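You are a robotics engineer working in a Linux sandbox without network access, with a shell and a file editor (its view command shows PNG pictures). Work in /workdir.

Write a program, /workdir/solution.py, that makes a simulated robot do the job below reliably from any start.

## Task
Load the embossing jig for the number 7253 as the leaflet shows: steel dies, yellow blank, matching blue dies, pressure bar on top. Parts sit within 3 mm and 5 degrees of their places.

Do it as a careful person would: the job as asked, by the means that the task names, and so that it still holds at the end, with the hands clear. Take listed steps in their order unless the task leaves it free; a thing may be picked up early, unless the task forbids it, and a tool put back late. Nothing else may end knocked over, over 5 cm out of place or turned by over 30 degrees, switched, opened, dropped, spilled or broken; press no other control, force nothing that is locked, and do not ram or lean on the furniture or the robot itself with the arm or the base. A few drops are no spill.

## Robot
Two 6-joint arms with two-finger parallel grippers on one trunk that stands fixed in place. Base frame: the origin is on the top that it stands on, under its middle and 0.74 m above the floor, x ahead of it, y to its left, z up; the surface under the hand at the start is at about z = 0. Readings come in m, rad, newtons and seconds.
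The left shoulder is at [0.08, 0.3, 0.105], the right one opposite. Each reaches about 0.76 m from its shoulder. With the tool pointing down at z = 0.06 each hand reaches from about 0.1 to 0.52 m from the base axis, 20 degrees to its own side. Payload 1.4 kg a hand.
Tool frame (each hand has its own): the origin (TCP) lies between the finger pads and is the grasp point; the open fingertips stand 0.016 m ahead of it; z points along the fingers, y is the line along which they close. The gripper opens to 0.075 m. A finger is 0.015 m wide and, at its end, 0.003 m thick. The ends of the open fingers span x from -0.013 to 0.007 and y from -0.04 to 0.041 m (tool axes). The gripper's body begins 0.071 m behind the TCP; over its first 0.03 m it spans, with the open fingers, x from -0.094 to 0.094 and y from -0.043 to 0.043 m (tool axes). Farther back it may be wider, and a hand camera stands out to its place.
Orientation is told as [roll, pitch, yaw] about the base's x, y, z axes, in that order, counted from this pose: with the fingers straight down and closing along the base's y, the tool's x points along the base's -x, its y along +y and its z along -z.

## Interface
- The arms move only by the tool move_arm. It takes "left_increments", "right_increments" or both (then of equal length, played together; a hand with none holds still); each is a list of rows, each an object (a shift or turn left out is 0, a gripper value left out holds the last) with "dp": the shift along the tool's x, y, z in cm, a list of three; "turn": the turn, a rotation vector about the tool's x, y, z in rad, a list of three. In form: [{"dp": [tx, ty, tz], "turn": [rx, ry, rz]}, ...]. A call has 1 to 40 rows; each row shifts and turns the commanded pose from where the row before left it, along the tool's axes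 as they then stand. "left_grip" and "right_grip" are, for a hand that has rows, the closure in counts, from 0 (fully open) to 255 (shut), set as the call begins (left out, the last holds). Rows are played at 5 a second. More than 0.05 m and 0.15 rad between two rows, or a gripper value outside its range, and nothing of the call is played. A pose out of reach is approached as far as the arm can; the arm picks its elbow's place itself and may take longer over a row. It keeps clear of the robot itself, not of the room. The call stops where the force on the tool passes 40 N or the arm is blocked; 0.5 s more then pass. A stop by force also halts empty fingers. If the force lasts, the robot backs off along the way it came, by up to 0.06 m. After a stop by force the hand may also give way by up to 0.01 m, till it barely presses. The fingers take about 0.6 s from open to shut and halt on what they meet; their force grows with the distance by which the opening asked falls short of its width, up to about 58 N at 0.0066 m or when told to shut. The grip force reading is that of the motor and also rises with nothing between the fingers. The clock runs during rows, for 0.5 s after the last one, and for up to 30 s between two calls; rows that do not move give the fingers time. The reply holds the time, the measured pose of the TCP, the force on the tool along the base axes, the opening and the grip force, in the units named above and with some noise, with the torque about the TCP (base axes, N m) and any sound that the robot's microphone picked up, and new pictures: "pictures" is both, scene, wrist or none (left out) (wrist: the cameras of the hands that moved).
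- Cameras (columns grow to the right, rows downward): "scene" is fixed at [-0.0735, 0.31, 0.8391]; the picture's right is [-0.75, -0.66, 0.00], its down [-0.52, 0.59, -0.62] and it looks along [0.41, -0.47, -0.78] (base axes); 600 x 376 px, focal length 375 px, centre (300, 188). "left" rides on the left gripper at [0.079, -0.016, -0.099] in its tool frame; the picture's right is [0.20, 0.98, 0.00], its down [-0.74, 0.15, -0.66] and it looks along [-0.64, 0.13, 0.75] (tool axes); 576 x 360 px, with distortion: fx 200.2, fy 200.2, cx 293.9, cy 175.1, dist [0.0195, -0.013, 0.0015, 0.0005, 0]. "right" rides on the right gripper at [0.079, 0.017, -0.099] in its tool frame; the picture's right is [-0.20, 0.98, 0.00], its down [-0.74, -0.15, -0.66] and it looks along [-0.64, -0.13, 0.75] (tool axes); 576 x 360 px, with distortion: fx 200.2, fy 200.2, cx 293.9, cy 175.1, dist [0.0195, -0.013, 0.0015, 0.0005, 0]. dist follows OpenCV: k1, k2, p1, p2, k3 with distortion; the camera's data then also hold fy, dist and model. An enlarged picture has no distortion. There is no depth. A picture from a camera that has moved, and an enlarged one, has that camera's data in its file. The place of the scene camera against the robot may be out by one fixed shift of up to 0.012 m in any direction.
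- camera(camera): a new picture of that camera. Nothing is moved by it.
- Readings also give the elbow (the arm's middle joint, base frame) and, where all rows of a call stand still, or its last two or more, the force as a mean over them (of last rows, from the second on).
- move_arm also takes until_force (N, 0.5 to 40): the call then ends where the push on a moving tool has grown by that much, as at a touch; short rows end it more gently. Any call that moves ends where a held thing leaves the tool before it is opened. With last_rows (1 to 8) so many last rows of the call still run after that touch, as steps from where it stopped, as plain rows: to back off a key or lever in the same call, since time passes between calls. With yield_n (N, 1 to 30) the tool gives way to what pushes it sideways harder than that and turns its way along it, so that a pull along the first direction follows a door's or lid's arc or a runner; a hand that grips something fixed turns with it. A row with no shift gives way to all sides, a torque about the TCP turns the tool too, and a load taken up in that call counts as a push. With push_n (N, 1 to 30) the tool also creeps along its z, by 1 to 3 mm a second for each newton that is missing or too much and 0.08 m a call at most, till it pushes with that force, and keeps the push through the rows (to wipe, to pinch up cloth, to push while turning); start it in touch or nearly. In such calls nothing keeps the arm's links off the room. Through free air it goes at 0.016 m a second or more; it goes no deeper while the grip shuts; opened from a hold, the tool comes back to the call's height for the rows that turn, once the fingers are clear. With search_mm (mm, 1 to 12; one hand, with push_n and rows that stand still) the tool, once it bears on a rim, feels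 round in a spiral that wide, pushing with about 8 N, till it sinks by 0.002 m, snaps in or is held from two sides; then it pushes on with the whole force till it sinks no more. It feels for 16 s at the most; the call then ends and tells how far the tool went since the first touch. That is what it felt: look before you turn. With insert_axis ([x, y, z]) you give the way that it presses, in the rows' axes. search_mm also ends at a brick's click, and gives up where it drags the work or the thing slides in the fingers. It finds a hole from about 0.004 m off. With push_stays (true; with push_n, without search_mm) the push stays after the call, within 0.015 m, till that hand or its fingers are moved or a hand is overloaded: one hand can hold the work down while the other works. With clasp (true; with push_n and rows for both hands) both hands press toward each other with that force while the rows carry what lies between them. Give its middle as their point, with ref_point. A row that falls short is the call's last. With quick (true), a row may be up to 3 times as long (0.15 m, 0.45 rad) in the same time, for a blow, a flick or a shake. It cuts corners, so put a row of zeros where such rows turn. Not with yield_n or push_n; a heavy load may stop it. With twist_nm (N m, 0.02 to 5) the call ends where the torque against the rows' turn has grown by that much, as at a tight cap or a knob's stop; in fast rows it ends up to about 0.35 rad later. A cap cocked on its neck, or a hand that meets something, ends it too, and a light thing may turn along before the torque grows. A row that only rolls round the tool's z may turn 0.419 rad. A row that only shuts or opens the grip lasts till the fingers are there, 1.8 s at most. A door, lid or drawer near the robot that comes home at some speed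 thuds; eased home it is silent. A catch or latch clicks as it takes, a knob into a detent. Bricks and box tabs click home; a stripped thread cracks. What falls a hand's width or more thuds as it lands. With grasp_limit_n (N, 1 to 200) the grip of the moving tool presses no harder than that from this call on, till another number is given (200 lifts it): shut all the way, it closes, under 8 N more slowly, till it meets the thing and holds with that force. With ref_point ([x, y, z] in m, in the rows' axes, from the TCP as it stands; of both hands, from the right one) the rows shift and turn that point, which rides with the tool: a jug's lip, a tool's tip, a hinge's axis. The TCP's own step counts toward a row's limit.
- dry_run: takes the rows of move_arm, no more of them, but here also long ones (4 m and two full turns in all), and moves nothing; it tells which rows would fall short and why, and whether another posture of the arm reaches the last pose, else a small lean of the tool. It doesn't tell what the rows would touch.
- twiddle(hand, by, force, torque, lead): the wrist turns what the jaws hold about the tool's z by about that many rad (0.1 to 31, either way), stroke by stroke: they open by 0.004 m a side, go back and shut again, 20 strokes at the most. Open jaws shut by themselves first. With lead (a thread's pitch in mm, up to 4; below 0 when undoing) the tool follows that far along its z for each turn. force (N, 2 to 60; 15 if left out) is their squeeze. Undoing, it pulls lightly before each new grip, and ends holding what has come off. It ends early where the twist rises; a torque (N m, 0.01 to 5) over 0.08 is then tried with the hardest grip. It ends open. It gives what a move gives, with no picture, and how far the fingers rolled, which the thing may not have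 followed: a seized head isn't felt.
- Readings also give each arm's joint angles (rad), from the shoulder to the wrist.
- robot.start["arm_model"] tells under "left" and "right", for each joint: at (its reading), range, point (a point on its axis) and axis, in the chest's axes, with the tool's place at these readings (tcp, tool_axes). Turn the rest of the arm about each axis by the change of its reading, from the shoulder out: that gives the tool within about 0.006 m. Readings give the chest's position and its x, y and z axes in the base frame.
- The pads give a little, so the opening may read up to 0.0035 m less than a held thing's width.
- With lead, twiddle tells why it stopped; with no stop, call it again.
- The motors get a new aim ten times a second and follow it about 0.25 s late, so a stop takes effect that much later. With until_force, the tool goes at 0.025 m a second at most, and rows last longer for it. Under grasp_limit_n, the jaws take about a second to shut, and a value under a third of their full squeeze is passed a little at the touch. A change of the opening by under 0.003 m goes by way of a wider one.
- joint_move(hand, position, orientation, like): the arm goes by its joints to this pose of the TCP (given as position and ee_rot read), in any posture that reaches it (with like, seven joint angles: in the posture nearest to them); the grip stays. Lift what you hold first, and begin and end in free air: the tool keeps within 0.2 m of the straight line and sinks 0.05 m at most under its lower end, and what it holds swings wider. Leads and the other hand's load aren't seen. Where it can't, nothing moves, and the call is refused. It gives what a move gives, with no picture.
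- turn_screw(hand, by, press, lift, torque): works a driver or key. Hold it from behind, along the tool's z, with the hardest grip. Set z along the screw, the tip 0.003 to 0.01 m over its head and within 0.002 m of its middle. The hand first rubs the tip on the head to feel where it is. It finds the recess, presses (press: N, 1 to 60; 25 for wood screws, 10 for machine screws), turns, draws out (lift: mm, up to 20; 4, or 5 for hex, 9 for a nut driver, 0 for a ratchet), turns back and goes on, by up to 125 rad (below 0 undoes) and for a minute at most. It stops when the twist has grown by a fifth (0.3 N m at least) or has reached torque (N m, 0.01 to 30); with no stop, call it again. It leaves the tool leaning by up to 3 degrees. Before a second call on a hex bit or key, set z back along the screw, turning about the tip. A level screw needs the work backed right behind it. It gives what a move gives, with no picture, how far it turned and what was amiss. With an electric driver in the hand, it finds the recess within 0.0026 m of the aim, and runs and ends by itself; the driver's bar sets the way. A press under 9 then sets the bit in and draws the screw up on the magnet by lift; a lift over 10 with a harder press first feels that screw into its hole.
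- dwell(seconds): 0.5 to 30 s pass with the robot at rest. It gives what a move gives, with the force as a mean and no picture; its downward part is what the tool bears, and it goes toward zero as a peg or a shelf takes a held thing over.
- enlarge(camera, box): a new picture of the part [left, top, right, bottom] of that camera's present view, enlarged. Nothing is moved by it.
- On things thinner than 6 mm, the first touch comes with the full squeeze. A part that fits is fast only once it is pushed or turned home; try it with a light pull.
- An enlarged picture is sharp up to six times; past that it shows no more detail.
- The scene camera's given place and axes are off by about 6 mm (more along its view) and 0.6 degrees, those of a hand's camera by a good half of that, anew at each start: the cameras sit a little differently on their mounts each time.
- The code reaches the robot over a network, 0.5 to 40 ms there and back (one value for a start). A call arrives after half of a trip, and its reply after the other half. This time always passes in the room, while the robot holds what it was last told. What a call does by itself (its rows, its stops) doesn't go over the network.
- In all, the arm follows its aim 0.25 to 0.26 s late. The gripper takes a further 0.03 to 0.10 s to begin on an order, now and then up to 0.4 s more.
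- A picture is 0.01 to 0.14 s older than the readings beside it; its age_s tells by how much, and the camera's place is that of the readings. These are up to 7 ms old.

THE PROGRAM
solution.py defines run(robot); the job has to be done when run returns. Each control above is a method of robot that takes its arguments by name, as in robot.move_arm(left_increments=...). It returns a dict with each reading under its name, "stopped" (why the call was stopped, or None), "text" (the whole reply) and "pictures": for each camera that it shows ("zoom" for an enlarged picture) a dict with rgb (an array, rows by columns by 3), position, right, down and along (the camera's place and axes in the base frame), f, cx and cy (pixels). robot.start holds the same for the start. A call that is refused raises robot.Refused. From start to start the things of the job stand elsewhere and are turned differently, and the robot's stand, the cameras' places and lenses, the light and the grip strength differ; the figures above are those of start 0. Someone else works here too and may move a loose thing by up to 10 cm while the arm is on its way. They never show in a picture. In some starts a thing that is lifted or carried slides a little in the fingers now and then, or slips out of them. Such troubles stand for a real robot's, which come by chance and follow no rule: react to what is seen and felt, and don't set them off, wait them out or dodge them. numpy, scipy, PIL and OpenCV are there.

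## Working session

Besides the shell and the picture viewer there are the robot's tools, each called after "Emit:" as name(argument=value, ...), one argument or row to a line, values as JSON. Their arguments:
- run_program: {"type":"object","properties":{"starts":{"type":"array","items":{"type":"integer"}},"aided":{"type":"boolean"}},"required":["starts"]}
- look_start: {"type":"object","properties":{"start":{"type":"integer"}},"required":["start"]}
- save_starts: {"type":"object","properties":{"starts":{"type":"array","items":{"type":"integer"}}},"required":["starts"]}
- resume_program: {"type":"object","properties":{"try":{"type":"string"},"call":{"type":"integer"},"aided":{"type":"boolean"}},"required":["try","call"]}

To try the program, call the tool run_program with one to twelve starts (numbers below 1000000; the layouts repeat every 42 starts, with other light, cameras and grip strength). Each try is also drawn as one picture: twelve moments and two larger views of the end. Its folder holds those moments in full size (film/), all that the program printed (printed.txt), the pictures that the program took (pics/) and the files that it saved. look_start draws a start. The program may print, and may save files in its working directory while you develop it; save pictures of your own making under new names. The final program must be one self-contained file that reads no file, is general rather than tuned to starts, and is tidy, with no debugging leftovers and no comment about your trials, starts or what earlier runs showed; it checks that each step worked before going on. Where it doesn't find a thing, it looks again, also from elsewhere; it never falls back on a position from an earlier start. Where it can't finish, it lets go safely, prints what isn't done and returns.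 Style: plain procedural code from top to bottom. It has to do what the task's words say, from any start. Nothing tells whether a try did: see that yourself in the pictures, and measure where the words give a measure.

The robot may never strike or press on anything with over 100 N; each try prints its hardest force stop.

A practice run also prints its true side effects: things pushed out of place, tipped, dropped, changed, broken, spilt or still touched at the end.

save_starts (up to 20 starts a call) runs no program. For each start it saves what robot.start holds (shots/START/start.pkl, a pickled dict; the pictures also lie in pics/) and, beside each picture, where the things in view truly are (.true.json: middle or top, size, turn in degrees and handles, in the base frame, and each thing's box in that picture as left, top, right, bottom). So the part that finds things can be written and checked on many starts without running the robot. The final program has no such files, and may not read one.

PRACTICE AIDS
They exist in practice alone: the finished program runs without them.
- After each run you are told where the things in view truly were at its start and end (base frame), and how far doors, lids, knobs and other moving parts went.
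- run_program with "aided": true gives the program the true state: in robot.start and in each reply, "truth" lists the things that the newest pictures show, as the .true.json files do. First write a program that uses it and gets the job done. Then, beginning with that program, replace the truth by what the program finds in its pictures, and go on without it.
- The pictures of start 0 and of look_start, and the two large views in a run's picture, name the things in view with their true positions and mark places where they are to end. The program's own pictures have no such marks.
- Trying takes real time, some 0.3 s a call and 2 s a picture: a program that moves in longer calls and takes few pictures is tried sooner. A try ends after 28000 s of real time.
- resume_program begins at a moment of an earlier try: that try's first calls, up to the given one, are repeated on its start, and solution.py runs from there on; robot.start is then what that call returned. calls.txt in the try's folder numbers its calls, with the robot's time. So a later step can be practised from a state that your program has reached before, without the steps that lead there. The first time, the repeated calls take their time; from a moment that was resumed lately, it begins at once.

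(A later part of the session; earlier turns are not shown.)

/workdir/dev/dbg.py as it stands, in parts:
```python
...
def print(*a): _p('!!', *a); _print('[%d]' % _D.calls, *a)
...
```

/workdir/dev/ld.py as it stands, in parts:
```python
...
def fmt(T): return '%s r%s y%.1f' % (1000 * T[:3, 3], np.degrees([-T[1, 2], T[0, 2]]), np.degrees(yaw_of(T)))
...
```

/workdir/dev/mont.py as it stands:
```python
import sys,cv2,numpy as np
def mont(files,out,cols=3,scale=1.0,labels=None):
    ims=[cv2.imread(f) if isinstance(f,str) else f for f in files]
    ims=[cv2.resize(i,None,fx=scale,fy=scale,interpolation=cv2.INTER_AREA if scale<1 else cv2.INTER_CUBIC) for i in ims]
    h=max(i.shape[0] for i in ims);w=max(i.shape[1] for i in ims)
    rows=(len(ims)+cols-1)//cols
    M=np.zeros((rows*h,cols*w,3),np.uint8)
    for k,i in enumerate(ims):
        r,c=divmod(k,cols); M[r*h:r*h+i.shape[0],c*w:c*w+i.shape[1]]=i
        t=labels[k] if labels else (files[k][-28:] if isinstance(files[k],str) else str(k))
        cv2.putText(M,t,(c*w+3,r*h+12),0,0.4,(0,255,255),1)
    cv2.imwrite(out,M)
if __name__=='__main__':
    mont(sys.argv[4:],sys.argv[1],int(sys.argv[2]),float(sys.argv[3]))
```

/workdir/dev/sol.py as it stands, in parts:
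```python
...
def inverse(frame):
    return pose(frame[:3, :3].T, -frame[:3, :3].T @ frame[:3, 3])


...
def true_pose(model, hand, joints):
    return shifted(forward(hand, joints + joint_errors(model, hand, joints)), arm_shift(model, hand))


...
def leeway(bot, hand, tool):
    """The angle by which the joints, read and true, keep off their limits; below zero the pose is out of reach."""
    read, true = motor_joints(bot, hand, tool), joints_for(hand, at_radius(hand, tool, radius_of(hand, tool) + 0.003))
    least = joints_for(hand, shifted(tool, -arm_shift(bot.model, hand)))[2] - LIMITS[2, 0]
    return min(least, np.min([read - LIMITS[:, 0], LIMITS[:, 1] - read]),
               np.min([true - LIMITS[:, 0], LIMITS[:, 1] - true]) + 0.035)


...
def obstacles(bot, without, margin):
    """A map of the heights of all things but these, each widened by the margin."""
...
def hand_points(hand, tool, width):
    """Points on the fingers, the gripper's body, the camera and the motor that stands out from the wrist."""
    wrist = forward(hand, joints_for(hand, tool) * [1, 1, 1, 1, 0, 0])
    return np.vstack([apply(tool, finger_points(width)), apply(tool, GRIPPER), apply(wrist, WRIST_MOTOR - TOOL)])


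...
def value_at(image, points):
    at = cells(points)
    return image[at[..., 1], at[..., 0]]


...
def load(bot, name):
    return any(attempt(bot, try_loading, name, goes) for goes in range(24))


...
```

```bash
cd /workdir/dev; cat > aa1.py <<'E'
from ld import *
d,c=pickle.load(open('../runs/048_start63/state_end.pkl','rb')); bot=SimpleNamespace(**d)
L=pickle.load(open('../runs/048_start63/log.pkl','rb'))
print(bot.held)
mv=[e for k,e in L if k=='move']
for e in mv:
    if 650<e['id']: print(e['id'],e['by'],e['hand'],e['rows'],np.round(e['q'],2), fmt(true_pose(bot.model,e['hand'],e['q'])))
E
python3 aa1.py; python3 - <<'E'
import cv2
im=cv2.imread('/workdir/runs/048_start63/floor.png'); print(im.shape); cv2.imwrite('/workdir/dev/o1.png',cv2.resize(im,None,fx=2,fy=2,interpolation=cv2.INTER_NEAREST))
E
```

```text
None
654 travel left 16 [-1.3  0.1  1.9  1.3 -0.1  0.9] [79.6 48.1 99. ] r[-2.8 -9.1] y161.9
656 lower left 2 [-1.3  0.1  1.9  1.3 -0.1  0.9] [77.1 47.3 94.4] r[-3.3 -9.4] y161.7
657 lower left 2 [-1.3  0.1  1.9  1.2 -0.1  0.9] [76.3 47.9 89.8] r[-3.3 -9.5] y161.7
658 lower left 2 [-1.3  0.1  1.9  1.2 -0.1  0.9] [76.6 47.2 84.4] r[-3.3 -9.4] y161.6
659 lower left 2 [-1.3  0.1  1.9  1.2 -0.1  0.9] [76.2 48.2 78.1] r[-3.2 -9.6] y161.8
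660 lower left 2 [-1.3  0.1  1.9  1.2 -0.1  0.9] [76.2 47.  75.6] r[-3.  -9.5] y161.7
661 lower left 2 [-1.3  0.1  1.9  1.2 -0.1  0.9] [76.5 46.4 70. ] r[-3.  -9.5] y161.7
662 lower left 2 [-1.3  0.1  2.   1.1 -0.1  0.9] [76.6 47.5 64.1] r[-2.8 -9.5] y162.0
663 lower left 2 [-1.3  0.1  2.   1.1 -0.1  0.9] [76.3 47.3 59.9] r[-3.  -9.5] y161.8
664 lower left 2 [-1.3  0.1  2.   1.1 -0.1  0.9] [76.5 47.6 54.7] r[-3.1 -9.5] y161.9
665 lower left 2 [-1.3  0.1  2.   1.1 -0.1  0.9] [76.3 47.6 49.7] r[-3.1 -9.5] y161.9
666 lower left 2 [-1.3  0.1  2.   1.1 -0.1  0.9] [76.8 46.7 44.7] r[-3.1 -9.4] y161.9
667 lower left 2 [-1.3  0.1  2.   1.1 -0.1  0.9] [76.  47.9 39.7] r[-3.1 -9.5] y161.9
669 lower left 2 [-1.3  0.2  2.   1.  -0.1  0.9] [77.1 46.4 35.6] r[-3.1 -9.4] y162.0
670 lower left 2 [-1.3  0.2  2.1  1.  -0.1  0.9] [76.9 46.4 31.2] r[-3.  -9.5] y162.0
671 lower left 2 [-1.3  0.2  2.1  1.  -0.1  0.9] [76.7 47.6 26.5] r[-3.1 -9.5] y162.0
672 lower left 2 [-1.3  0.2  2.1  1.  -0.1  0.9] [77.5 46.9 22.7] r[-3.1 -9.4] y161.8
674 pick left 5 [-1.3  0.2  2.1  1.  -0.1  0.9] [76.9 46.3 22.2] r[-3.  -9.5] y161.7
675 lift left 8 [-1.3  0.1  2.   1.1 -0.1  0.9] [78.  45.  48.3] r[-3.1 -9.4] y161.7
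677 lift left 11 [-1.3  0.1  1.8  1.3 -0.1  0.9] [ 77.9  44.8 107.1] r[-3.1 -9.4] y161.6
701 sink left 5 [-1.3  0.1  1.9  1.3 -0.1  0.9] [ 77.7  45.2 100.8] r[-2.9 -9.2] y161.5
702 sink left 5 [-1.3  0.1  1.9  1.3 -0.1  0.9] [78.2 45.  94.1] r[-3.  -9.3] y161.6
703 sink left 5 [-1.3  0.1  1.9  1.2 -0.1  0.9] [77.9 45.5 87.5] r[-3.1 -9.3] y161.6
704 sink left 5 [-1.3  0.1  1.9  1.2 -0.1  0.9] [77.8 45.2 81.6] r[-3.  -9.3] y161.6
705 sink left 5 [-1.3  0.1  1.9  1.2 -0.1  0.9] [78.1 44.8 75.5] r[-3.  -9.3] y161.6
706 sink left 5 [-1.3  0.1  1.9  1.2 -0.1  0.9] [78.1 44.3 69.8] r[-3.  -9.3] y161.6
707 sink left 5 [-1.3  0.1  2.   1.1 -0.1  0.9] [78.2 45.1 63.8] r[-3.1 -9.3] y161.7
708 sink left 5 [-1.3  0.1  2.   1.1 -0.1  0.9] [78.  44.  58.2] r[-3.  -9.3] y161.6
709 sink left 5 [-1.3  0.1  2.   1.1 -0.1  0.9] [78.2 44.  52.7] r[-3.  -9.3] y161.6
710 sink left 5 [-1.3  0.1  2.   1.1 -0.1  0.9] [78.1 44.6 47. ] r[-3.  -9.3] y161.6
711 sink left 5 [-1.3  0.2  2.   1.1 -0.1  0.9] [77.9 44.6 41.2] r[-3.1 -9.3] y161.6
712 sink left 5 [-1.3  0.2  2.   1.  -0.1  0.9] [78.1 44.5 35.3] r[-3.  -9.4] y161.7
713 sink left 5 [-1.3  0.2  2.   1.  -0.1  0.9] [78.5 43.8 29. ] r[-3.  -9.3] y161.7
714 sink left 5 [-1.3  0.2  2.1  1.  -0.1  0.9] [78.1 44.2 23.8] r[-3.  -9.4] y161.6
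715 sink left 5 [-1.3  0.2  2.1  1.  -0.2  0.9] [76.8 44.  23. ] r[-2.8 -9.9] y161.6
716 sink left 7 [-1.3  0.2  2.1  1.  -0.2  0.9] [76.4 43.9 22.7] r[-2.8 -9.8] y161.5
717 let_go left 2 [-1.3  0.2  2.1  1.  -0.2  0.9] [76.2 44.7 23.5] r[ -2.9 -10. ] y161.4
718 let_go left 5 [-1.3  0.2  2.1  1.  -0.2  0.9] [76.2 44.9 23.5] r[-3.  -9.9] y161.4
719 lift left 8 [-1.3  0.1  2.   1.1 -0.2  0.9] [76.9 44.7 59. ] r[ -3.3 -10. ] y161.4
720 lift left 11 [-1.3  0.1  1.7  1.4 -0.2  0.9] [ 76.9  44.8 129.6] r[ -3.3 -10. ] y161.3
721 swing_to left 7 [-1.3 -0.5  1.8  1.4 -0.   0.9] [ 85.  105.3 232.7] r[21.6  6.9] y163.3
722 swing_to left 22 [ 1.1 -0.5  1.8  1.4  0.   0. ] [142.1 451.  222.5] r[-19.4   9.1] y-111.8
(301, 501, 3)
```

View /workdir/dev/o1.png

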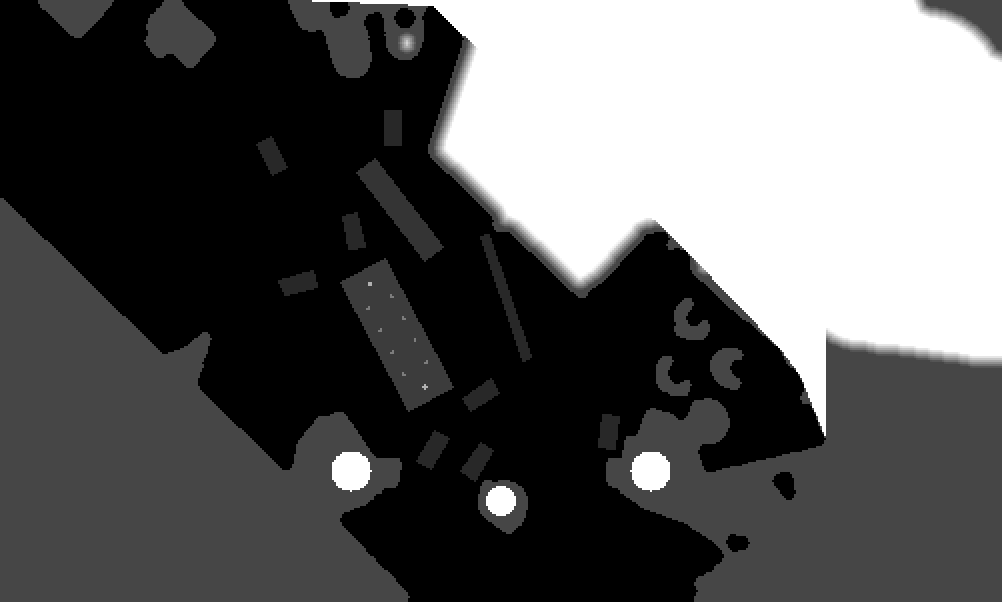

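```bash
cd /workdir/dev; cat > aa1.py <<'E'
from ld import *
d,c=pickle.load(open('../runs/048_start63/state_end.pkl','rb')); bot=SimpleNamespace(**d)
L=pickle.load(open('../runs/048_start63/log.pkl','rb'))
mv={e['id']:e for k,e in L if k=='move'}
fits=[e for k,e in L if k=='fit' and e['views'][0]==676]
for cid in (672,675,677):
    tool=true_pose(bot.model,'left',mv[cid]['q'])
    held=inverse(true_pose(bot.model,'left',mv[675]['q']))@fits[0]['pose']
    for aside in (0,0.004,0.008,0.012):
        h=obstacles(bot,['blue 7'],aside)
        pts=hand_points('left',tool,0.032)
        c=pts[:,2]-value_at(h,pts)
        print(cid,aside,c.min(),c.argmin(),len(pts),1000*pts[c.argmin()],leeway(bot,'left',tool))
E
python3 aa1.py; grep -n "missed" -B14 ../runs/048_start70/dbg.txt | cut -c1-200 | head -120
```

```text
672 0 0.008888703962199667 1 143 [75.  27.7  8.9] 0.5571008712588889
672 0.004 0.008888703962199667 1 143 [75.  27.7  8.9] 0.5571008712588889
672 0.008 -0.48444303163806834 116 143 [ 20.6  29.8 115.6] 0.5571008712588889
672 0.012 -0.48444303163806834 116 143 [ 20.6  29.8 115.6] 0.5571008712588889
675 0 0.03445666927122804 1 143 [75.5 25.8 34.5] 0.452615310450613
675 0.004 -0.45610641692965764 121 143 [  6.2  32.9 143.9] 0.452615310450613
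675 0.008 -0.458876617235662 116 143 [ 21.1  28.  141.1] 0.452615310450613
675 0.012 -0.458876617235662 116 143 [ 21.1  28.  141.1] 0.452615310450613
677 0 0.09321925019779954 1 143 [75.4 25.6 93.2] 0.219339564386567
677 0.004 -0.3973491943301062 121 143 [  6.1  32.9 202.7] 0.219339564386567
677 0.008 -0.40011756630496426 116 143 [ 21.   27.9 199.9] 0.219339564386567
677 0.012 -0.40011756630496426 116 143 [ 21.   27.9 199.9] 0.219339564386567
72-[262  389]  held [-1.2  0.1 16.1] n [  -0.    0. -100.] True w31.5
73-[266  402]  both z [54.4 54.8] rel [-0.5  2.3 38.6] r[-0.4 -0.4] y0.5 q 0.86 0.92 Fz -1 in [-1.1  0.1 16. ] TRUE[156 -48 z59 y148 t1]
74-[269  405]  both z [50.3 51. ] rel [ 1.3 -0.3 34.7] r[-0.8 -0.6] y-0.2 q 0.84 0.91 Fz -2 in [-1.   0.  15.8] TRUE[156 -45 z55 y147 t1]
75-[274  411]  both z [45.5 44.9] rel [ 0.3  1.6 29.2] r[0.6 0.3] y-0.3 q 0.84 0.93 Fz 4 in [-1.   0.1 15.9] TRUE[156 -47 z50 y147 t1]
76-[280  418]  both z [52.  52.2] rel [ 1.1  0.5 36.1] r[-0.2 -0.3] y0.1 q 0.83 0.90 Fz -2 in [-1.   0.1 15.9] TRUE[156 -46 z57 y148 t0]
77-[285  423]  both z [35.4 35.2] rel [ 0.3 -0.5 19.3] r[0.2 0.1] y-0.0 q 0.82 0.94 Fz -2 in [-0.9  0.1 15.9] TRUE[157 -45 z40 y148 t0]
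78-[290  430]  both z [17.3 17.5] rel [ 0.1 -1.4  1.4] r[-0.2  0.2] y0.3 q 0.85 0.86 Fz -1 in [ 0.1 -0.1 14.6] TRUE[157 -46 z21 y148 t0]
79-[295  436] SEATED steel 3 [-0.2 -1.4  1.8] r[-0.3  0.5] y0.3 q0.90 jig [221.6 -86.8   6. ] r[0.1 0.1] y147.3 TRUE[220 -86 z0 y147 t0]
80-[295  436] === LOAD blank call 295
81-[296  436] GRASP blank left cost 2.0 span 45 z-axis [-10.5   0.  -99.5] at [526.   76.9  18. ] r[-0.  0.] y176.9
82-[298  439]  sight [530.3  78.   16.5] r[-0.  0.] y176.9 TRUE[530 77 z18 y-93 t0] tool [ 17.5 -71.3  86.8] q0.94
83-[300  441]  sight [529.5  75.1  16.5] r[-0.  0.] y176.5 TRUE[530 77 z18 y-93 t0] tool [  0.2 -57.7  47.4] q1.00
84-[306  444]  sight [529.7  75.   16.8] r[-0.  0.] y176.4 TRUE[530 77 z18 y-93 t0] tool [  3.3 -52.4  17.5] q1.00
85-[309  447]  sight [529.8  75.7  16.3] r[-0.  0.] y176.5 TRUE[530 77 z18 y-93 t0] tool [  1.2 -51.6   9.6] q1.00
86:[311  450] !! The fingers have missed the blank.
--
93-[324  468] !! No hand can take the blank where it lies.
94-[324  469] DRAG blank left [16.7 -7.4 12.7] shift [-37.   15.2   0. ] at [555.3  77.9  12.7] r[ 3.1 23.3] y-179.8
95-[326  475]  sight [555.9  75.    9.9] r[ 2.5 24. ] y179.1 TRUE[557 77 z0 y-92 t25] tool [  70.5 -133.1   65.3] q1.00
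96-[326  475] !! The left arm has no clear way.
97-[326  475] DRAG blank left [ 16.8 -47.2  12.8] shift [-36.7  15.9   0. ] at [555.9  75.    9.9] r[ 2.5 24. ] y179.1
98-[328  477]  sight [555.8  75.1  10.2] r[ 2.5 24. ] y179.1 TRUE[557 77 z0 y-92 t25] tool [  68.2 -133.    63.9] q0.92
99-[342  499]  NEAR left blank [502.   93.8   6.8] r[ -4.3 -22.8] y171.4 tilt 24 TRUE[501 90 z0 y-99 t24] q0.85
100-[343  500] GRASP blank left cost 0.0 span 45 z-axis [   0.    0. -100.] at [502.   93.8   6.8] r[ -4.3 -22.8] y171.4
101-[345  503]  sight [500.4  88.8   8.5] r[ -3.5 -23. ] y171.0 TRUE[501 90 z0 y-99 t24] tool [-24.2 -75.6  73.8] q0.94
102-[347  505]  sight [499.8  88.3   7.3] r[ -3.8 -24.3] y171.1 TRUE[501 90 z0 y-99 t24] tool [ -4.3 -52.1  53.4] q1.00
103-[352  509]  sight [501.   92.1   7.5] r[ -3.9 -23.3] y171.3 TRUE[501 90 z0 y-99 t24] tool [ -0.9 -47.   35.2] q0.96
104-[357  512]  sight [500.5  90.3   7.4] r[ -3.9 -22.1] y171.2 TRUE[501 90 z0 y-99 t24] tool [  0.6 -54.6  17.5] q1.00
105-[359  514]  sight [500.2  90.    7.7] r[ -4.  -22.2] y171.2 TRUE[501 90 z0 y-99 t24] tool [  0.3 -54.6  16.8] q1.00
106-[361  515]  sight [500.1  89.4   7.6] r[ -4.1 -22. ] y171.1 TRUE[501 90 z0 y-99 t24] tool [  0.3 -54.5  16.7] q1.00
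107:[364  519] !! The fingers have missed the blank.
--
114-[372  530] GRASP blank left cost 0.4 span 45 z-axis [  0.   17.4 -98.5] at [499.9  91.3   4.1] r[ -3.6 -24.3] y171.5
115-[374  532]  sight [503.4  84.6 -11.7] r[ -4.3 -25.8] y171.4 TRUE[502 90 z0 y-98 t0] tool [-34.3 -87.9  91.4] q0.77
116-[374  532] !! The blank does not lie as expected.
117-[375  534] DRAG blank left [-17.3  -6.7  12.9] shift [-24.7   3.7   0. ] at [503.4  84.6 -11.7] r[ -4.3 -25.8] y171.4
118-[377  536]  sight [500.7  90.3  -3.7] r[ -3.4 -21.7] y172.0 TRUE[502 90 z0 y-98 t0] tool [ -27.9 -125.1   82.9] q0.81
119-[395  564]  NEAR left blank [483.4  91.8   0. ] r[-0.  0.] y171.1 tilt 0 TRUE[483 92 z0 y-99 t0] q0.87
120-[396  565] GRASP blank left cost 0.0 span 45 z-axis [   0.    0. -100.] at [483.4  91.8   0. ] r[-0.  0.] y171.1
121-[398  569]  sight [482.6  88.1  -0.9] r[-0.  0.] y170.7 TRUE[483 92 z0 y-99 t0] tool [15.6 62.2 89.8] q1.00
122-[399  569]  anchor left  [ 2.5 -2.  -5.9] [-0.3  1.1 -1.2  0.5  0.3  0.5] travel
123-[401  571]  sight [483.6  88.1  -0.9] r[-0.  0.] y171.0 TRUE[483 92 z0 y-99 t0] tool [ 2.9 52.9 51.9] q0.96
124-[406  575]  sight [483.8  89.8  -0.6] r[-0.  0.] y171.0 TRUE[483 92 z0 y-99 t0] tool [-0.2 53.5 31.1] q1.00
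125-[411  578]  sight [484.   90.3  -0.8] r[-0.  0.] y171.0 TRUE[483 92 z0 y-99 t0] tool [-1.2 51.9 18.8] q1.00
126-[413  579]  sight [484.   89.9  -0.9] r[-0.  0.] y170.9 TRUE[483 92 z0 y-99 t0] tool [ 0.3 50.5 11.6] q1.00
127-[417  584]  sight [483.5  88.8  -0.8] r[-0.  0.] y170.8 TRUE[483 92 z0 y-99 t0] tool [ 1.9 50.1 11.5] q1.00
128:[420  589] !! The fingers have missed the blank.
129-[422  591] GRASP blank left cost 0.4 span 45 z-axis [ -0.  -17.4 -98.5] at [483.5  88.8  -0.8] r[-0.  0.] y170.8
130-[424  594]  sight [482.1  88.9  -0.6] r[-0.  0.] y170.7 TRUE[483 92 z0 y-99 t0] tool [47.  57.  80.5] q1.00
131-[426  596]  sight [483.6  90.7  -1.3] r[-0.  0.] y171.0 TRUE[483 92 z0 y-99 t0] tool [10.  54.1 55.6] q1.00
132-[429  597]  anchor left  [ 2.9  1.5 -5.2] [ 0.   1.9 -2.9  1.8  0.5  0.1] lower
133-[432  599]  sight [483.9  90.1  -1.7] r[-0.  0.] y171.0 TRUE[483 92 z0 y-99 t0] tool [ 1.4 52.7 36.7] q1.00
134-[437  602]  sight [483.5  88.9  -1.1] r[-0.  0.] y170.9 TRUE[483 92 z0 y-99 t0] tool [-0.2 52.4 13.7] q1.00
135:[440  606] !! The fingers have missed the blank.
```

```bash
cd /workdir/dev; cat > aa2.py <<'E'
from ld import *
import sys
L=pickle.load(open('../runs/048_start70/log.pkl','rb'))
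for k,e in L:
    if k=='move' and any(a<=e['id']<=b for a,b in ((300,314),(358,366),(414,422),(435,480))): print(e['id'],e['by'],e['hand'],e['rows'],'w %.1f'%(1000*e['w']),e['F'],'t',e['t'])
E
python3 aa2.py; sed -n 86,93p ../runs/048_start70/dbg.txt | cut -c1-200;  sed -n 135,165p ../runs/048_start70/dbg.txt | cut -c1-200; sed -n 305,314p ../runs/048_start70/calls.txt | cut -c1-300
```

```text
301 lower left 2 w 58.4 [0.8, 0.6, 0.5] t 398.1
302 lower left 2 w 58.4 [0.5, -0.5, 0.8] t 399.0
303 lower left 2 w 58.4 [3.6, -1.6, 1.6] t 399.9
304 lower left 2 w 58.4 [2.2, -1.9, 1.7] t 400.9
305 lower left 2 w 58.4 [2.0, 0.2, -0.1] t 401.8
307 lower left 2 w 58.4 [3.2, -1.8, 0.4] t 402.8
308 lower left 2 w 58.4 [0.7, -0.6, 0.5] t 403.7
310 pick left 5 w 0.0 [-0.4, 0.3, 0.7] t 407.2
311 pick left 5 w 58.1 [2.5, -1.1, 0.1] t 409.1
312 lift left 11 w 58.1 [3.4, -1.2, 0.7] t 411.9
358 lower left 2 w 65.2 [-3.6, 0.6, 0.8] t 482.8
360 lower left 2 w 65.2 [-3.4, 0.9, 2.9] t 483.8
362 pick left 6 w 65.3 [-3.8, 1.6, 4.6] t 485.6
363 pick left 5 w 0.0 [-1.2, 0.3, 1.1] t 489.5
364 pick left 5 w 65.2 [-0.8, 1.1, 1.3] t 491.4
365 lift left 11 w 65.2 [0.0, 0.0, -1.6] t 494.1
366 travel left 15 w 74.9 [-1.6, -1.1, 0.0] t 497.8
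414 pick left 4 w 64.8 [0.5, 0.1, -0.3] t 569.0
415 lower left 2 w 64.8 [2.7, -0.7, 0.7] t 569.9
416 lower left 2 w 64.8 [3.5, -2.4, 2.6] t 571.0
418 pick left 4 w 64.8 [-1.9, 1.7, -0.5] t 572.3
419 pick left 5 w 0.1 [1.1, 0.0, 1.2] t 576.0
420 pick left 5 w 65.0 [0.6, 0.3, 0.1] t 578.0
421 lift left 11 w 65.0 [-3.2, 1.2, -1.0] t 580.7
435 lower left 2 w 65.0 [3.1, -1.1, 0.6] t 592.9
436 lower left 2 w 65.0 [3.2, -1.9, 0.9] t 593.9
438 pick left 5 w 65.0 [2.5, -2.2, 0.8] t 595.4
439 pick left 5 w 0.1 [-1.6, 1.8, -0.6] t 599.1
440 pick left 5 w 65.3 [0.3, 0.0, -0.4] t 601.0
441 lift left 11 w 65.3 [3.2, -1.3, 1.5] t 603.8
444 travel left 41 w 65.3 [1.4, -0.2, 0.0] t 613.3
446 travel left 9 w 65.3 [-0.2, 0.8, 1.3] t 615.7
448 lower left 2 w 65.3 [-1.7, 0.1, 0.0] t 616.7
449 lower left 2 w 65.3 [0.1, 0.9, 0.7] t 617.6
450 lower left 2 w 65.3 [2.5, -0.4, 1.1] t 618.5
451 lower left 2 w 65.3 [0.2, -0.1, 0.0] t 619.4
452 lower left 2 w 65.3 [0.0, -0.5, 0.7] t 620.4
453 lower left 2 w 65.3 [0.4, -0.6, 0.4] t 621.3
455 lower left 2 w 65.3 [-0.6, 0.7, 2.2] t 622.2
456 lower left 2 w 65.3 [0.7, -0.1, 5.6] t 623.2
457 lower left 2 w 65.3 [1.2, -0.2, 8.0] t 624.1
458 lower left 3 w 65.2 [-3.0, 1.0, 10.2] t 625.2
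460 lower left 2 w 65.2 [-6.7, 1.7, 9.2] t 626.4
462 lower left 3 w 65.4 [-0.7, -0.3, 0.0] t 628.2
463 lower left 2 w 65.4 [-1.2, 0.8, 4.0] t 629.1
465 pick left 5 w 65.5 [0.0, 0.2, 4.3] t 630.7
466 pick left 5 w 43.9 [-1.5, 0.9, 4.2] t 633.2
467 lift left 8 w 43.9 [-0.5, 0.0, -1.5] t 635.3
469 travel left 25 w 24.4 [-0.2, 0.7, -0.5] t 639.7
470 check_hold left 5 w 52.3 [0.0, -1.1, 1.2] t 641.4
472 lift left 5 w 52.3 [-0.2, -1.0, -1.5] t 643.6
476 travel left 16 w 52.3 [1.4, -0.4, 1.1] t 650.0
477 swing_to left 20 w 75.0 [1.4, -0.8, 0.2] t 654.5
479 travel right 49 w 75.1 [-0.4, 0.3, 0.4] t 665.4
[311  450] !! The fingers have missed the blank.
[313  452] GRASP blank left cost 2.4 span 45 z-axis [-10.3  17.4 -97.9] at [529.8  75.7  16.3] r[-0.  0.] y176.5
[314  452]  anchor left  [-3.3 -0.9  7.6] [-0.2 -0.3 -1.   0.7  0.1  0.2] travel
[316  454]  sight [569.8  60.9 -31.1] r[-0.  0.] y178.1 TRUE[557 77 z0 y-92 t25] tool [ 40.1 -98.8 118.9] q0.22
[316  454] !! The blank does not lie as expected.
[318  457]  anchor left  [-1.5 -0.6  7.5] [-0.  -1.2  1.5 -1.  -0.1  0.2] travel
[324  468]  NEAR left blank [555.3  77.9  12.7] r[ 3.1 23.3] y-179.8 tilt 24 TRUE[557 77 z0 y-92 t25] q0.99
[324  468] !! No hand can take the blank where it lies.
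[440  606] !! The fingers have missed the blank.
[442  608] GRASP blank left cost 1.5 span 45 z-axis [  0.   34.2 -94. ] at [483.5  88.9  -1.1] r[-0.  0.] y170.9
[445  613]  sight [494.2  91.5  -1.1] r[-0.  0.] y174.7 TRUE[493 91 z0 y-95 t0] tool [  6.  -94.1  83.3] q0.98
[447  615]  sight [493.   88.9  -2.2] r[-0.  0.] y174.5 TRUE[493 91 z0 y-95 t0] tool [ -1.8 -59.1  57.7] q1.00
[454  619]  sight [493.4  90.   -2.3] r[-0.  0.] y174.7 TRUE[493 91 z0 y-95 t0] tool [  0.5 -54.1  32.7] q1.00
[459  623]  sight [493.2  89.9  -4.1] r[-0.  0.] y174.7 TRUE[493 91 z0 y-95 t0] tool [ -1.  -53.8  28.6] q1.00
[461  625]  anchor left  [ -2.3   2.1 -27.8] [ 0.1  2.7  1.  -1.3 -0.  -0.2] lower
[464  627]  sight [493.5  90.3  -2.7] r[-0.  0.] y174.7 TRUE[493 91 z0 y-95 t0] tool [  2.1 -54.5  13.7] q1.00
[468  632]  held [-31.2  -0.4  30.2] n [-44.   1. -90.] True w43.9
[469  636] MOVE stopped in row 19 (left hand): the held thing left the tool; the commanded pose is now the measured one ['stopped in row 19 (left hand): the held thing left the tool; the commanded pos
[469  636] !! The left arm was stopped: stopped in row 19 (left hand): the held thing left the tool; the commanded pose is now the measured one.
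[470  637] !! The blank has slipped out of the fingers.
[471  637]  anchor left  [-67.9 -22.5   1.3] [ 0.   0.3 -0.5  0.1  0.  -0.1] lift
[475  646]  NEAR left blank [315.6 -60.5   4.7] r[1.9 3. ] y57.4 tilt 4 TRUE[311 -57 z0 y-34 t0] q0.43
[475  646] DRAG blank right [-0.  -2.8 16.6] shift [-1.1 55.   0. ] at [315.6 -60.5   4.7] r[1.9 3. ] y57.4
[480  656]  sight [304.1 -67.7  13.3] r[-5.2  4.6] y57.1 TRUE[311 -57 z0 y-34 t0] tool [-128.   -27.2   66.1] q0.88
[493  673]  NEAR right blank [313.3 -11.7   0.1] r[-0.2  0.7] y59.6 tilt 1 TRUE[312 -10 z0 y-30 t0] q1.00
[494  673] GRASP blank right cost 0.0 span 45 z-axis [   0.    0. -100.] at [313.3 -11.7   0.1] r[-0.2  0.7] y59.6
[495  674]  anchor right  [-5.5  0.4  4.9] [ 0.6 -0.8  1.1 -0.3 -0.3 -0.2] travel
[497  678]  sight [311.9  -9.7   0.2] r[-0.  0.] y59.4 TRUE[312 -10 z0 y-30 t0] tool [-2.1 68.1 83.4] q1.00
[499  680]  sight [312.8 -10.8  -0.4] r[0. 0.] y59.4 TRUE[312 -10 z0 y-30 t0] tool [-0.9 53.6 53.8] q1.00
[505  684]  sight [312.2 -10.4  -0.4] r[0. 0.] y59.2 TRUE[312 -10 z0 y-30 t0] tool [-0.2 51.  32.1] q1.00
[510  687]  sight [311.1  -9.4   0.1] r[0. 0.] y59.6 TRUE[312 -10 z0 y-30 t0] tool [-0.  50.6 15.9] q1.00
[514  692]  held [-51.   -0.5  11.8] n [   0.    0. -100.] True w44.0
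[517  702]  both z [88.1 86.1] rel [-0.   2.9 55.1] r[0.7 0.1] y-0.8 q 0.80 1.00 Fz 1 in [-50.9  -0.1  11.7] TRUE[220 -87 z89 y147 t1]
[524  709]  both z [74.4 73.1] rel [-0.6 -0.9 41.8] r[ 0.5 -0.2] y0.4 q 0.78 1.00 Fz 1 in [-50.7  -0.2  11.2] TRUE[218 -85 z76 y148 t1]
[531  717]  both z [55.5 64.6] rel [-0.1 -0.4 28.1] r[-3.3 -0.1] y-0.1 q 0.84 1.00 Fz 0 in [-51.1  -0.2   9.5] TRUE[218 -86 z57 y147 t3]
[534  722]  both z [72.  79.1] rel [-0.2  0.4 43.5] r[-2.5 -0. ] y-0.2 q 0.79 1.00 Fz -2 in [-50.8  -0.2   9. ] TRUE[219 -86 z72 y147 t3]
[540  729]  both z [55.6 57.6] rel [ 0.7  0.1 24.7] r[-0.7 -0.3] y-0.4 q 0.78 1.00 Fz 0 in [-51.1  -0.1   9.2] TRUE[218 -87 z59 y147 t1]
[543  732]  both z [53.  53.6] rel [-0.4  0.2 21.4] r[-0.2  0. ] y-0.3 q 0.72 1.00 Fz -0 in [-51.1  -0.2   9.1] TRUE[219 -86 z55 y147 t1]
[550  739]  both z [38.2 37.6] rel [ 0.5 -0.1  6. ] r[0.2 0.1] y0.2 q 0.78 1.00 Fz 1 in [-51.   -0.2   9. ] TRUE[219 -86 z38 y147 t1]
305 401.8 s move_arm
306 401.8 s enlarge
307 402.8 s move_arm
308 403.7 s move_arm
309 403.7 s enlarge
310 407.2 s move_arm
311 409.1 s move_arm
312 411.9 s move_arm
313 412.2 s dry_run
314 412.9 s joint_move
```

```bash
cd /workdir/dev; grep -H "mount\|has not seen" ../runs/048_start*/dbg.txt | cut -c1-150; head -45 ../runs/048_start70/dbg.txt | cut -c1-190; grep -n "def fingertip" -A28 src/b_vision.py
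```

```text
../runs/048_start103/dbg.txt:[  5    9] mount left [  85.1  -16.9 -108.2]
../runs/048_start103/dbg.txt:[ 15   24] mount right [  82.6   14.6 -109.4]
../runs/048_start105/dbg.txt:[  9   16] mount left [ 79.5 -16.6 -99.6]
../runs/048_start105/dbg.txt:[ 17   29] mount right [  73.6   13.2 -101.8]
../runs/048_start63/dbg.txt:[  9   15] mount left [  83.1  -22.5 -102.8]
../runs/048_start63/dbg.txt:[ 17   27] mount right [  79.    14.4 -101.7]
../runs/048_start65/dbg.txt:[  3    7] mount left [ 79.6 -13.8 -99.4]
../runs/048_start65/dbg.txt:[ 13   25] mount right [  76.7   18.6 -103.5]
../runs/048_start66/dbg.txt:[  3    8] mount left [  78.6  -12.1 -100. ]
../runs/048_start66/dbg.txt:[  9   18] mount right [  82.4   16.5 -107.1]
../runs/048_start67/dbg.txt:[  3    8] mount left [  80.6  -15.2 -106.8]
../runs/048_start67/dbg.txt:[  7   16] mount right [  78.1   16.4 -106.4]
../runs/048_start68/dbg.txt:[  7   10] mount left [  80.6  -18.1 -103.7]
../runs/048_start68/dbg.txt:[ 13   21] mount right [  78.2   19.3 -105.9]
../runs/048_start69/dbg.txt:[  7   10] mount left [  80.6  -17.4 -103.7]
../runs/048_start69/dbg.txt:[ 15   23] mount right [ 73.1  18.3 -99.1]
../runs/048_start70/dbg.txt:[  5    9] mount left [  74.7  -21.  -104. ]
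../runs/048_start70/dbg.txt:[ 15   27] mount right [  77.3   15.1 -103.9]
../runs/048_start71/dbg.txt:[  7   11] mount left [  81.3  -12.7 -101.9]
../runs/048_start71/dbg.txt:[ 17   29] mount right [  77.6   16.1 -102.6]
../runs/048_start72/dbg.txt:[  3    8] mount left [ 78.5 -15.1 -98. ]
../runs/048_start72/dbg.txt:[  9   18] mount right [  74.6   20.7 -103.8]
../runs/048_start73/dbg.txt:[  3    7] mount left [ 72.9 -14.  -99.9]
../runs/048_start73/dbg.txt:[  7   15] mount right [  84.7   15.7 -105.3]
[  5    9] mount left [  74.7  -21.  -104. ]
[ 15   27] mount right [  77.3   15.1 -103.9]
[ 33   63] calib left [ 0.  -0.2  0.7  0.6 -1.5 -0.7  0.7 -0.2] [ 5.   3.4 -4.3] [217.6 -82.9   6.3] r[-0.  0.] y146.8
[ 47   89] calib right [-0.3 -0.4  0.4 -0.   0.3 -0.5  0.7 -0.2] [ 1.1  0.5 -4.5] [215.2 -92.7  18.3] r[-0.8  1. ] y147.2
[ 84  147]   thing blue 2 [ 455.2 -316.9    0. ] r[0. 0.] y100.7
[ 84  147]   thing bar [ 542.2 -290.6    0. ] r[0. 0.] y2.0
[ 84  147]   thing jig [215.2 -92.7  18.3] r[-0.8  1. ] y147.2
[ 84  147]   thing steel 2 [170.  171.1   0. ] r[-0.  0.] y59.7
[ 84  147]   thing steel 7 [316.7 230.    0. ] r[0. 0.] y4.4
[ 84  147]   thing steel 5 [163.7  79.7   0. ] r[-0. -0.] y-82.7
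[ 84  147]   thing steel 3 [416.    1.2   0. ] r[0. 0.] y-26.6
[ 84  147]   thing blank [526.   76.9  18. ] r[-0.  0.] y176.9
[ 84  147]   thing blue 3 [ 445.1 -102.8    0. ] r[-0. -0.] y11.6
[ 84  147]   thing blue 7 [ 202.2 -263.     0. ] r[-0. -0.] y-84.2
[ 84  147]   thing blue 5 [ 316.5 -328.     0. ] r[-0.  0.] y18.1
[ 84  147] survey found 11
[ 84  147] === LOAD steel 7 call 84
[ 86  151] GRASP steel 7 left cost 0.2 span 32 z-axis [  0.   17.4 -98.5] at [316.7 230.    0. ] r[0. 0.] y4.4
[ 89  159]  sight [342.7 276.1  -2. ] r[0. 0.] y0.9 TRUE[344 274 z0 y1 t0] tool [-25.1 -43.2  63.6] q0.24
[ 89  159] !! The steel 7 does not lie as expected.
[ 91  162] GRASP steel 7 left cost 1.0 span 32 z-axis [  0.   34.2 -94. ] at [342.7 276.1  -2. ] r[0. 0.] y0.9
[ 93  165]  sight [342.4 275.4  -1.5] r[-0.  0.] y0.7 TRUE[344 274 z0 y1 t0] tool [-1.2 -0.7 61.5] q0.97
[ 99  169]  sight [342.1 274.9  -1.3] r[-0.  0.] y0.6 TRUE[344 274 z0 y1 t0] tool [ 0.2 -0.1 37.1] q0.98
[104  173]  sight [341.7 273.6  -0.9] r[-0.  0.] y0.4 TRUE[344 274 z0 y1 t0] tool [ 0.1 -0.5 20.1] q0.99
[107  178]  held [-6.4  0.1 18.8] n [ 34.   0. -94.] True w31.2
[108  179]  anchor left  [ 3.  -0.2 10.6] [-0.  -0.2 -0.9  1.   0.5  0.1] travel
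[109  182] MOVE stopped in row 15 (left hand): the held thing left the tool; the commanded pose is now the measured one ['stopped in row 15 (left hand): the held thing left the tool; the com
[109  182] !! The left arm was stopped: stopped in row 15 (left hand): the held thing left the tool; the commanded pose is now the measured one.
[110  183] !! The steel 7 has slipped out of the fingers.
[111  183]  anchor left  [ -38.1 -278.4   42.5] [0. 0. 0. 0. 0. 0.] lift
[115  197]  NEAR left steel 7 [332.9 186.7  -0.4] r[-0.3  0.7] y28.4 tilt 1 TRUE[335 185 z0 y29 t0] q1.00
[116  199] GRASP steel 7 left cost 0.2 span 32 z-axis [  0.   17.4 -98.5] at [332.9 186.7  -0.4] r[-0.3  0.7] y28.4
[118  201]  sight [333.9 188.   -0.4] r[ 0. -0.] y28.6 TRUE[335 185 z0 y29 t0] tool [-1.4 -0.9 57.6] q0.88
[124  205]  sight [333.6 187.8  -0.8] r[ 0. -0.] y28.7 TRUE[335 185 z0 y29 t0] tool [ 1.3  0.7 37.7] q0.97
[129  208]  sight [333.5 187.3  -0.6] r[ 0. -0.] y28.6 TRUE[335 185 z0 y29 t0] tool [ 1.   0.6 20.1] q0.98
[132  213]  held [-4.3  0.1 19.1] n [ 17.   0. -99.] True w31.6
[135  225]  both z [59.8 60.1] rel [ 4.8  1.9 44. ] r[-0.4 -1.8] y-0.2 q 0.84 0.91 Fz -2 in [-4.9  0.1 23.7] TRUE[277 -126 z65 y147 t2]
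[138  229]  both z [49.1 49.4] rel [ 3.7  2.  33.2] r[-0.4 -1.4] y-0.2 q 0.83 0.90 Fz -3 in [-4.9  0.1 23.6] TRUE[278 -127 z54 y147 t1]
[143  236]  both z [38.6 38. ] rel [-0.8 -0.3 22.3] r[ 0.7 -0. ] y-0.1 q 0.81 0.83 Fz -3 in [-4.1 -0.1 22.7] TRUE[283 -126 z43 y147 t1]
[149  246]  both z [17.3 16.8] rel [-0.6  0.2  1. ] r[0.6 0.5] y-0.1 q 0.88 0.86 Fz -1 in [-4.1 -0.1 22.7] TRUE[283 -126 z21 y147 t1]
[154  252] SEATED steel 7 [-0.5  0.2  1.1] r[ 1.  -0.1] y0.1 q0.93 jig [218.9 -86.5   6.1] r[ 0.  -0.1] y147.3 TRUE[220 -86 z0 y147 t0]
[154  252] === LOAD steel 2 call 154
[155  253] GRASP steel 2 left cost 1.0 span 32 z-axis [  0.   34.2 -94. ] at [170.  171.1   0. ] r[-0.  0.] y59.7
[156  253]  anchor left  [ 2.1 -1.6  9.1] [ 0.3 -0.3 -0.9  0.3 -0.5 -0.2] travel
[158  259]  sight [167.3 170.    1. ] r[-0.  0.] y59.6 TRUE[169 168 z0 y60 t0] tool [ 0.4 -2.9 59.3] q0.86
478:def fingertip(view, point):
479-    """The direction, in the camera's axes, of a fingertip that shows against the table near this point."""
480-    size = int(0.016 * view.f / np.linalg.norm(point - view.pose[:3, 3]))
481-    left, top = np.maximum(project(view, point) - size, 0).astype(int)
482-    window = np.s_[top:top + 2 * size, left:left + 2 * size]
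483-    table, warmth = view.maps['table'][window] > 0.5, view.rgb[window][..., 0] - view.rgb[window][..., 2]
484-    if table.mean() < 0.4:
485-        return None
486-    cool = cv2.resize(warmth, None, fx=4, fy=4, interpolation=cv2.INTER_CUBIC) < 0.55 * np.median(warmth[table])
487-    labels = cv2.connectedComponents(cool.astype(np.uint8))[1]
488-    rows, columns = np.nonzero(labels == 1 + np.bincount(labels[-1], minlength=2)[1:].argmax())
489-    millimetre = size / 4
490-    widths = [np.sum(rows == rows.min(initial=10000) + int(depth * millimetre)) / millimetre for depth in (1, 4, 7)]
491-    if not (2.5 < widths[0] < 5 and 5 < widths[1] < 8.5 and 7.5 < widths[2] < 12.5):
492-        return None
493-    pixel = [left + (columns[rows < rows.min() + 1.3 * millimetre].mean() + 0.5) / 4, top + rows.min() / 4]
494-    return unit(np.r_[(pixel - view.centre) / view.f, 1])
495-
496-
```

```bash
cd /workdir/dev; cat show.py; python3 show.py 2 0.9 048:70:309:blank 048:70:361:blank 048:70:417:blank 048:70:437:blank 048:70:464:blank 048:70:510:blank
```

```text
from ld import *
from mont import mont
import sys
# show.py cols scale run:start:view[:name] ...
ims=[];lab=[];cache={}
for a in sys.argv[3:]:
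    r,s,i,*n=a.split(':')
    if (r,s) not in cache: cache[r,s]=load_log(f'../runs/{r}_start{s}/log.pkl')
    V,F=cache[r,s]; i=int(i)
    while i not in V: i-=1
    fs=[f for f in F if i in f['views'] and (not n or f['name'].startswith(n[0]))]
    v=view(V[i]); sc=float(sys.argv[2])
    if fs:
        last=[f for f in fs if f['name']==fs[-1]['name'] and f['by']==fs[-1]['by']]
        f=max(last,key=lambda f:f['quality']) if last[-1]['by']!='identify' else last[-1]
        v.pose=f['poses'][f['views'].index(i)]
        ims.append(draw(v,f['name'],f['pose'],f['riders'],scale=sc)); lab.append(f"{r}:{s}:{i} {f['name']} q{f['quality']:.2f} {f['by']}")
    else: ims.append(draw(v,scale=sc)); lab.append(f'{r}:{s}:{i}')
mont(ims,'o1.png',int(sys.argv[1]),1,lab)
```

View /workdir/dev/o1.png

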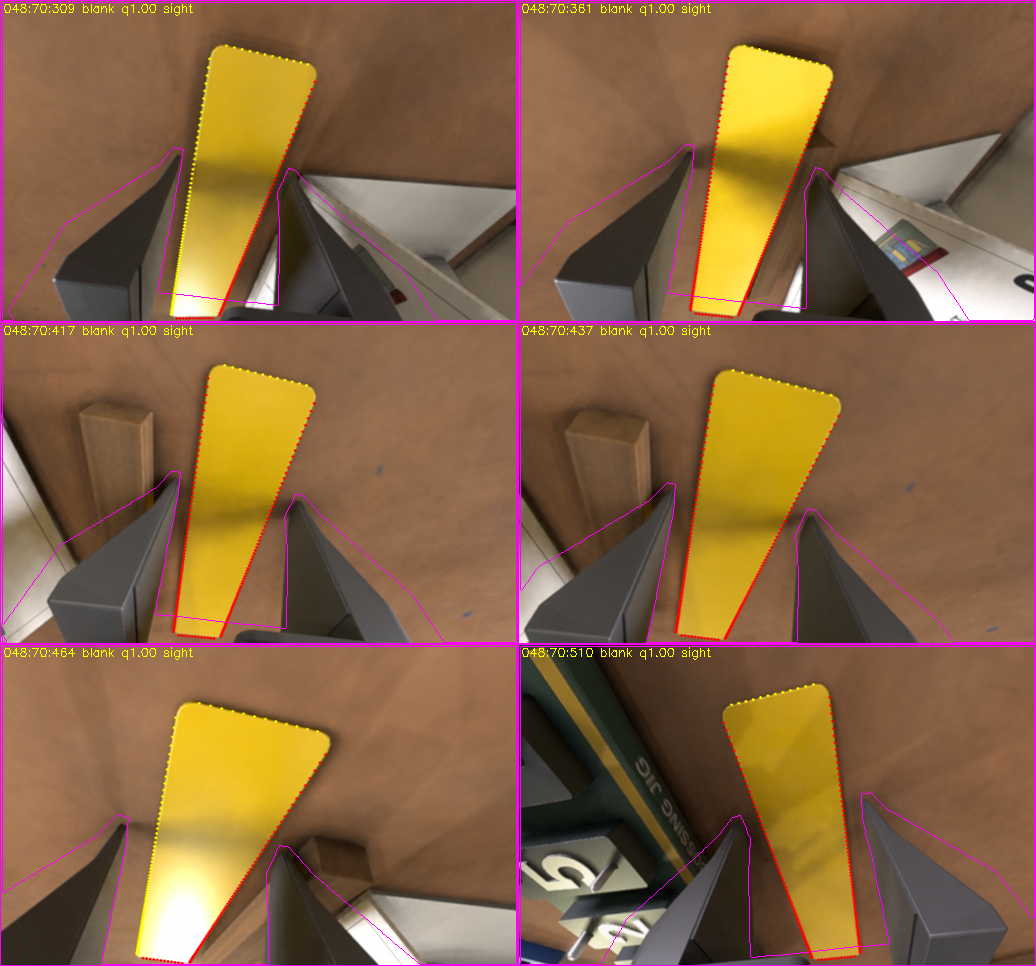

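```bash
cd /workdir/dev; ls ../runs/048_start70/pics | head -8; cat ../runs/048_start70/pics/000_left.json | head -50; head -12 ../runs/048_start70/calls.txt; python3 show.py 2 0.9 048:70:3 048:70:5 048:70:13 048:70:15
```

```text
000_left.json
000_left.png
000_right.json
000_right.png
000_scene.json
000_scene.png
004_zoom.json
004_zoom.png
{"position": [0.3177, 0.2812, 0.2273], "right": [-0.2037, 0.9791, -0.0066], "down": [0.7411, 0.1585, 0.6524], "along": [0.6398, 0.1279, -0.7578], "f": 200.2, "cx": 293.9, "cy": 175.1, "fy": 200.2, "dist": [0.0195, -0.013, 0.0015, 0.0005, 0], "model": "radial", "age_s": 0.026}1 3.4 s move_arm
2 9.5 s move_arm
3 9.5 s enlarge
4 11.3 s move_arm
5 11.3 s enlarge
6 14.8 s move_arm
7 18.2 s move_arm
8 24.3 s move_arm
9 24.3 s enlarge
10 26.1 s move_arm
11 26.1 s enlarge
12 28.2 s move_arm
```

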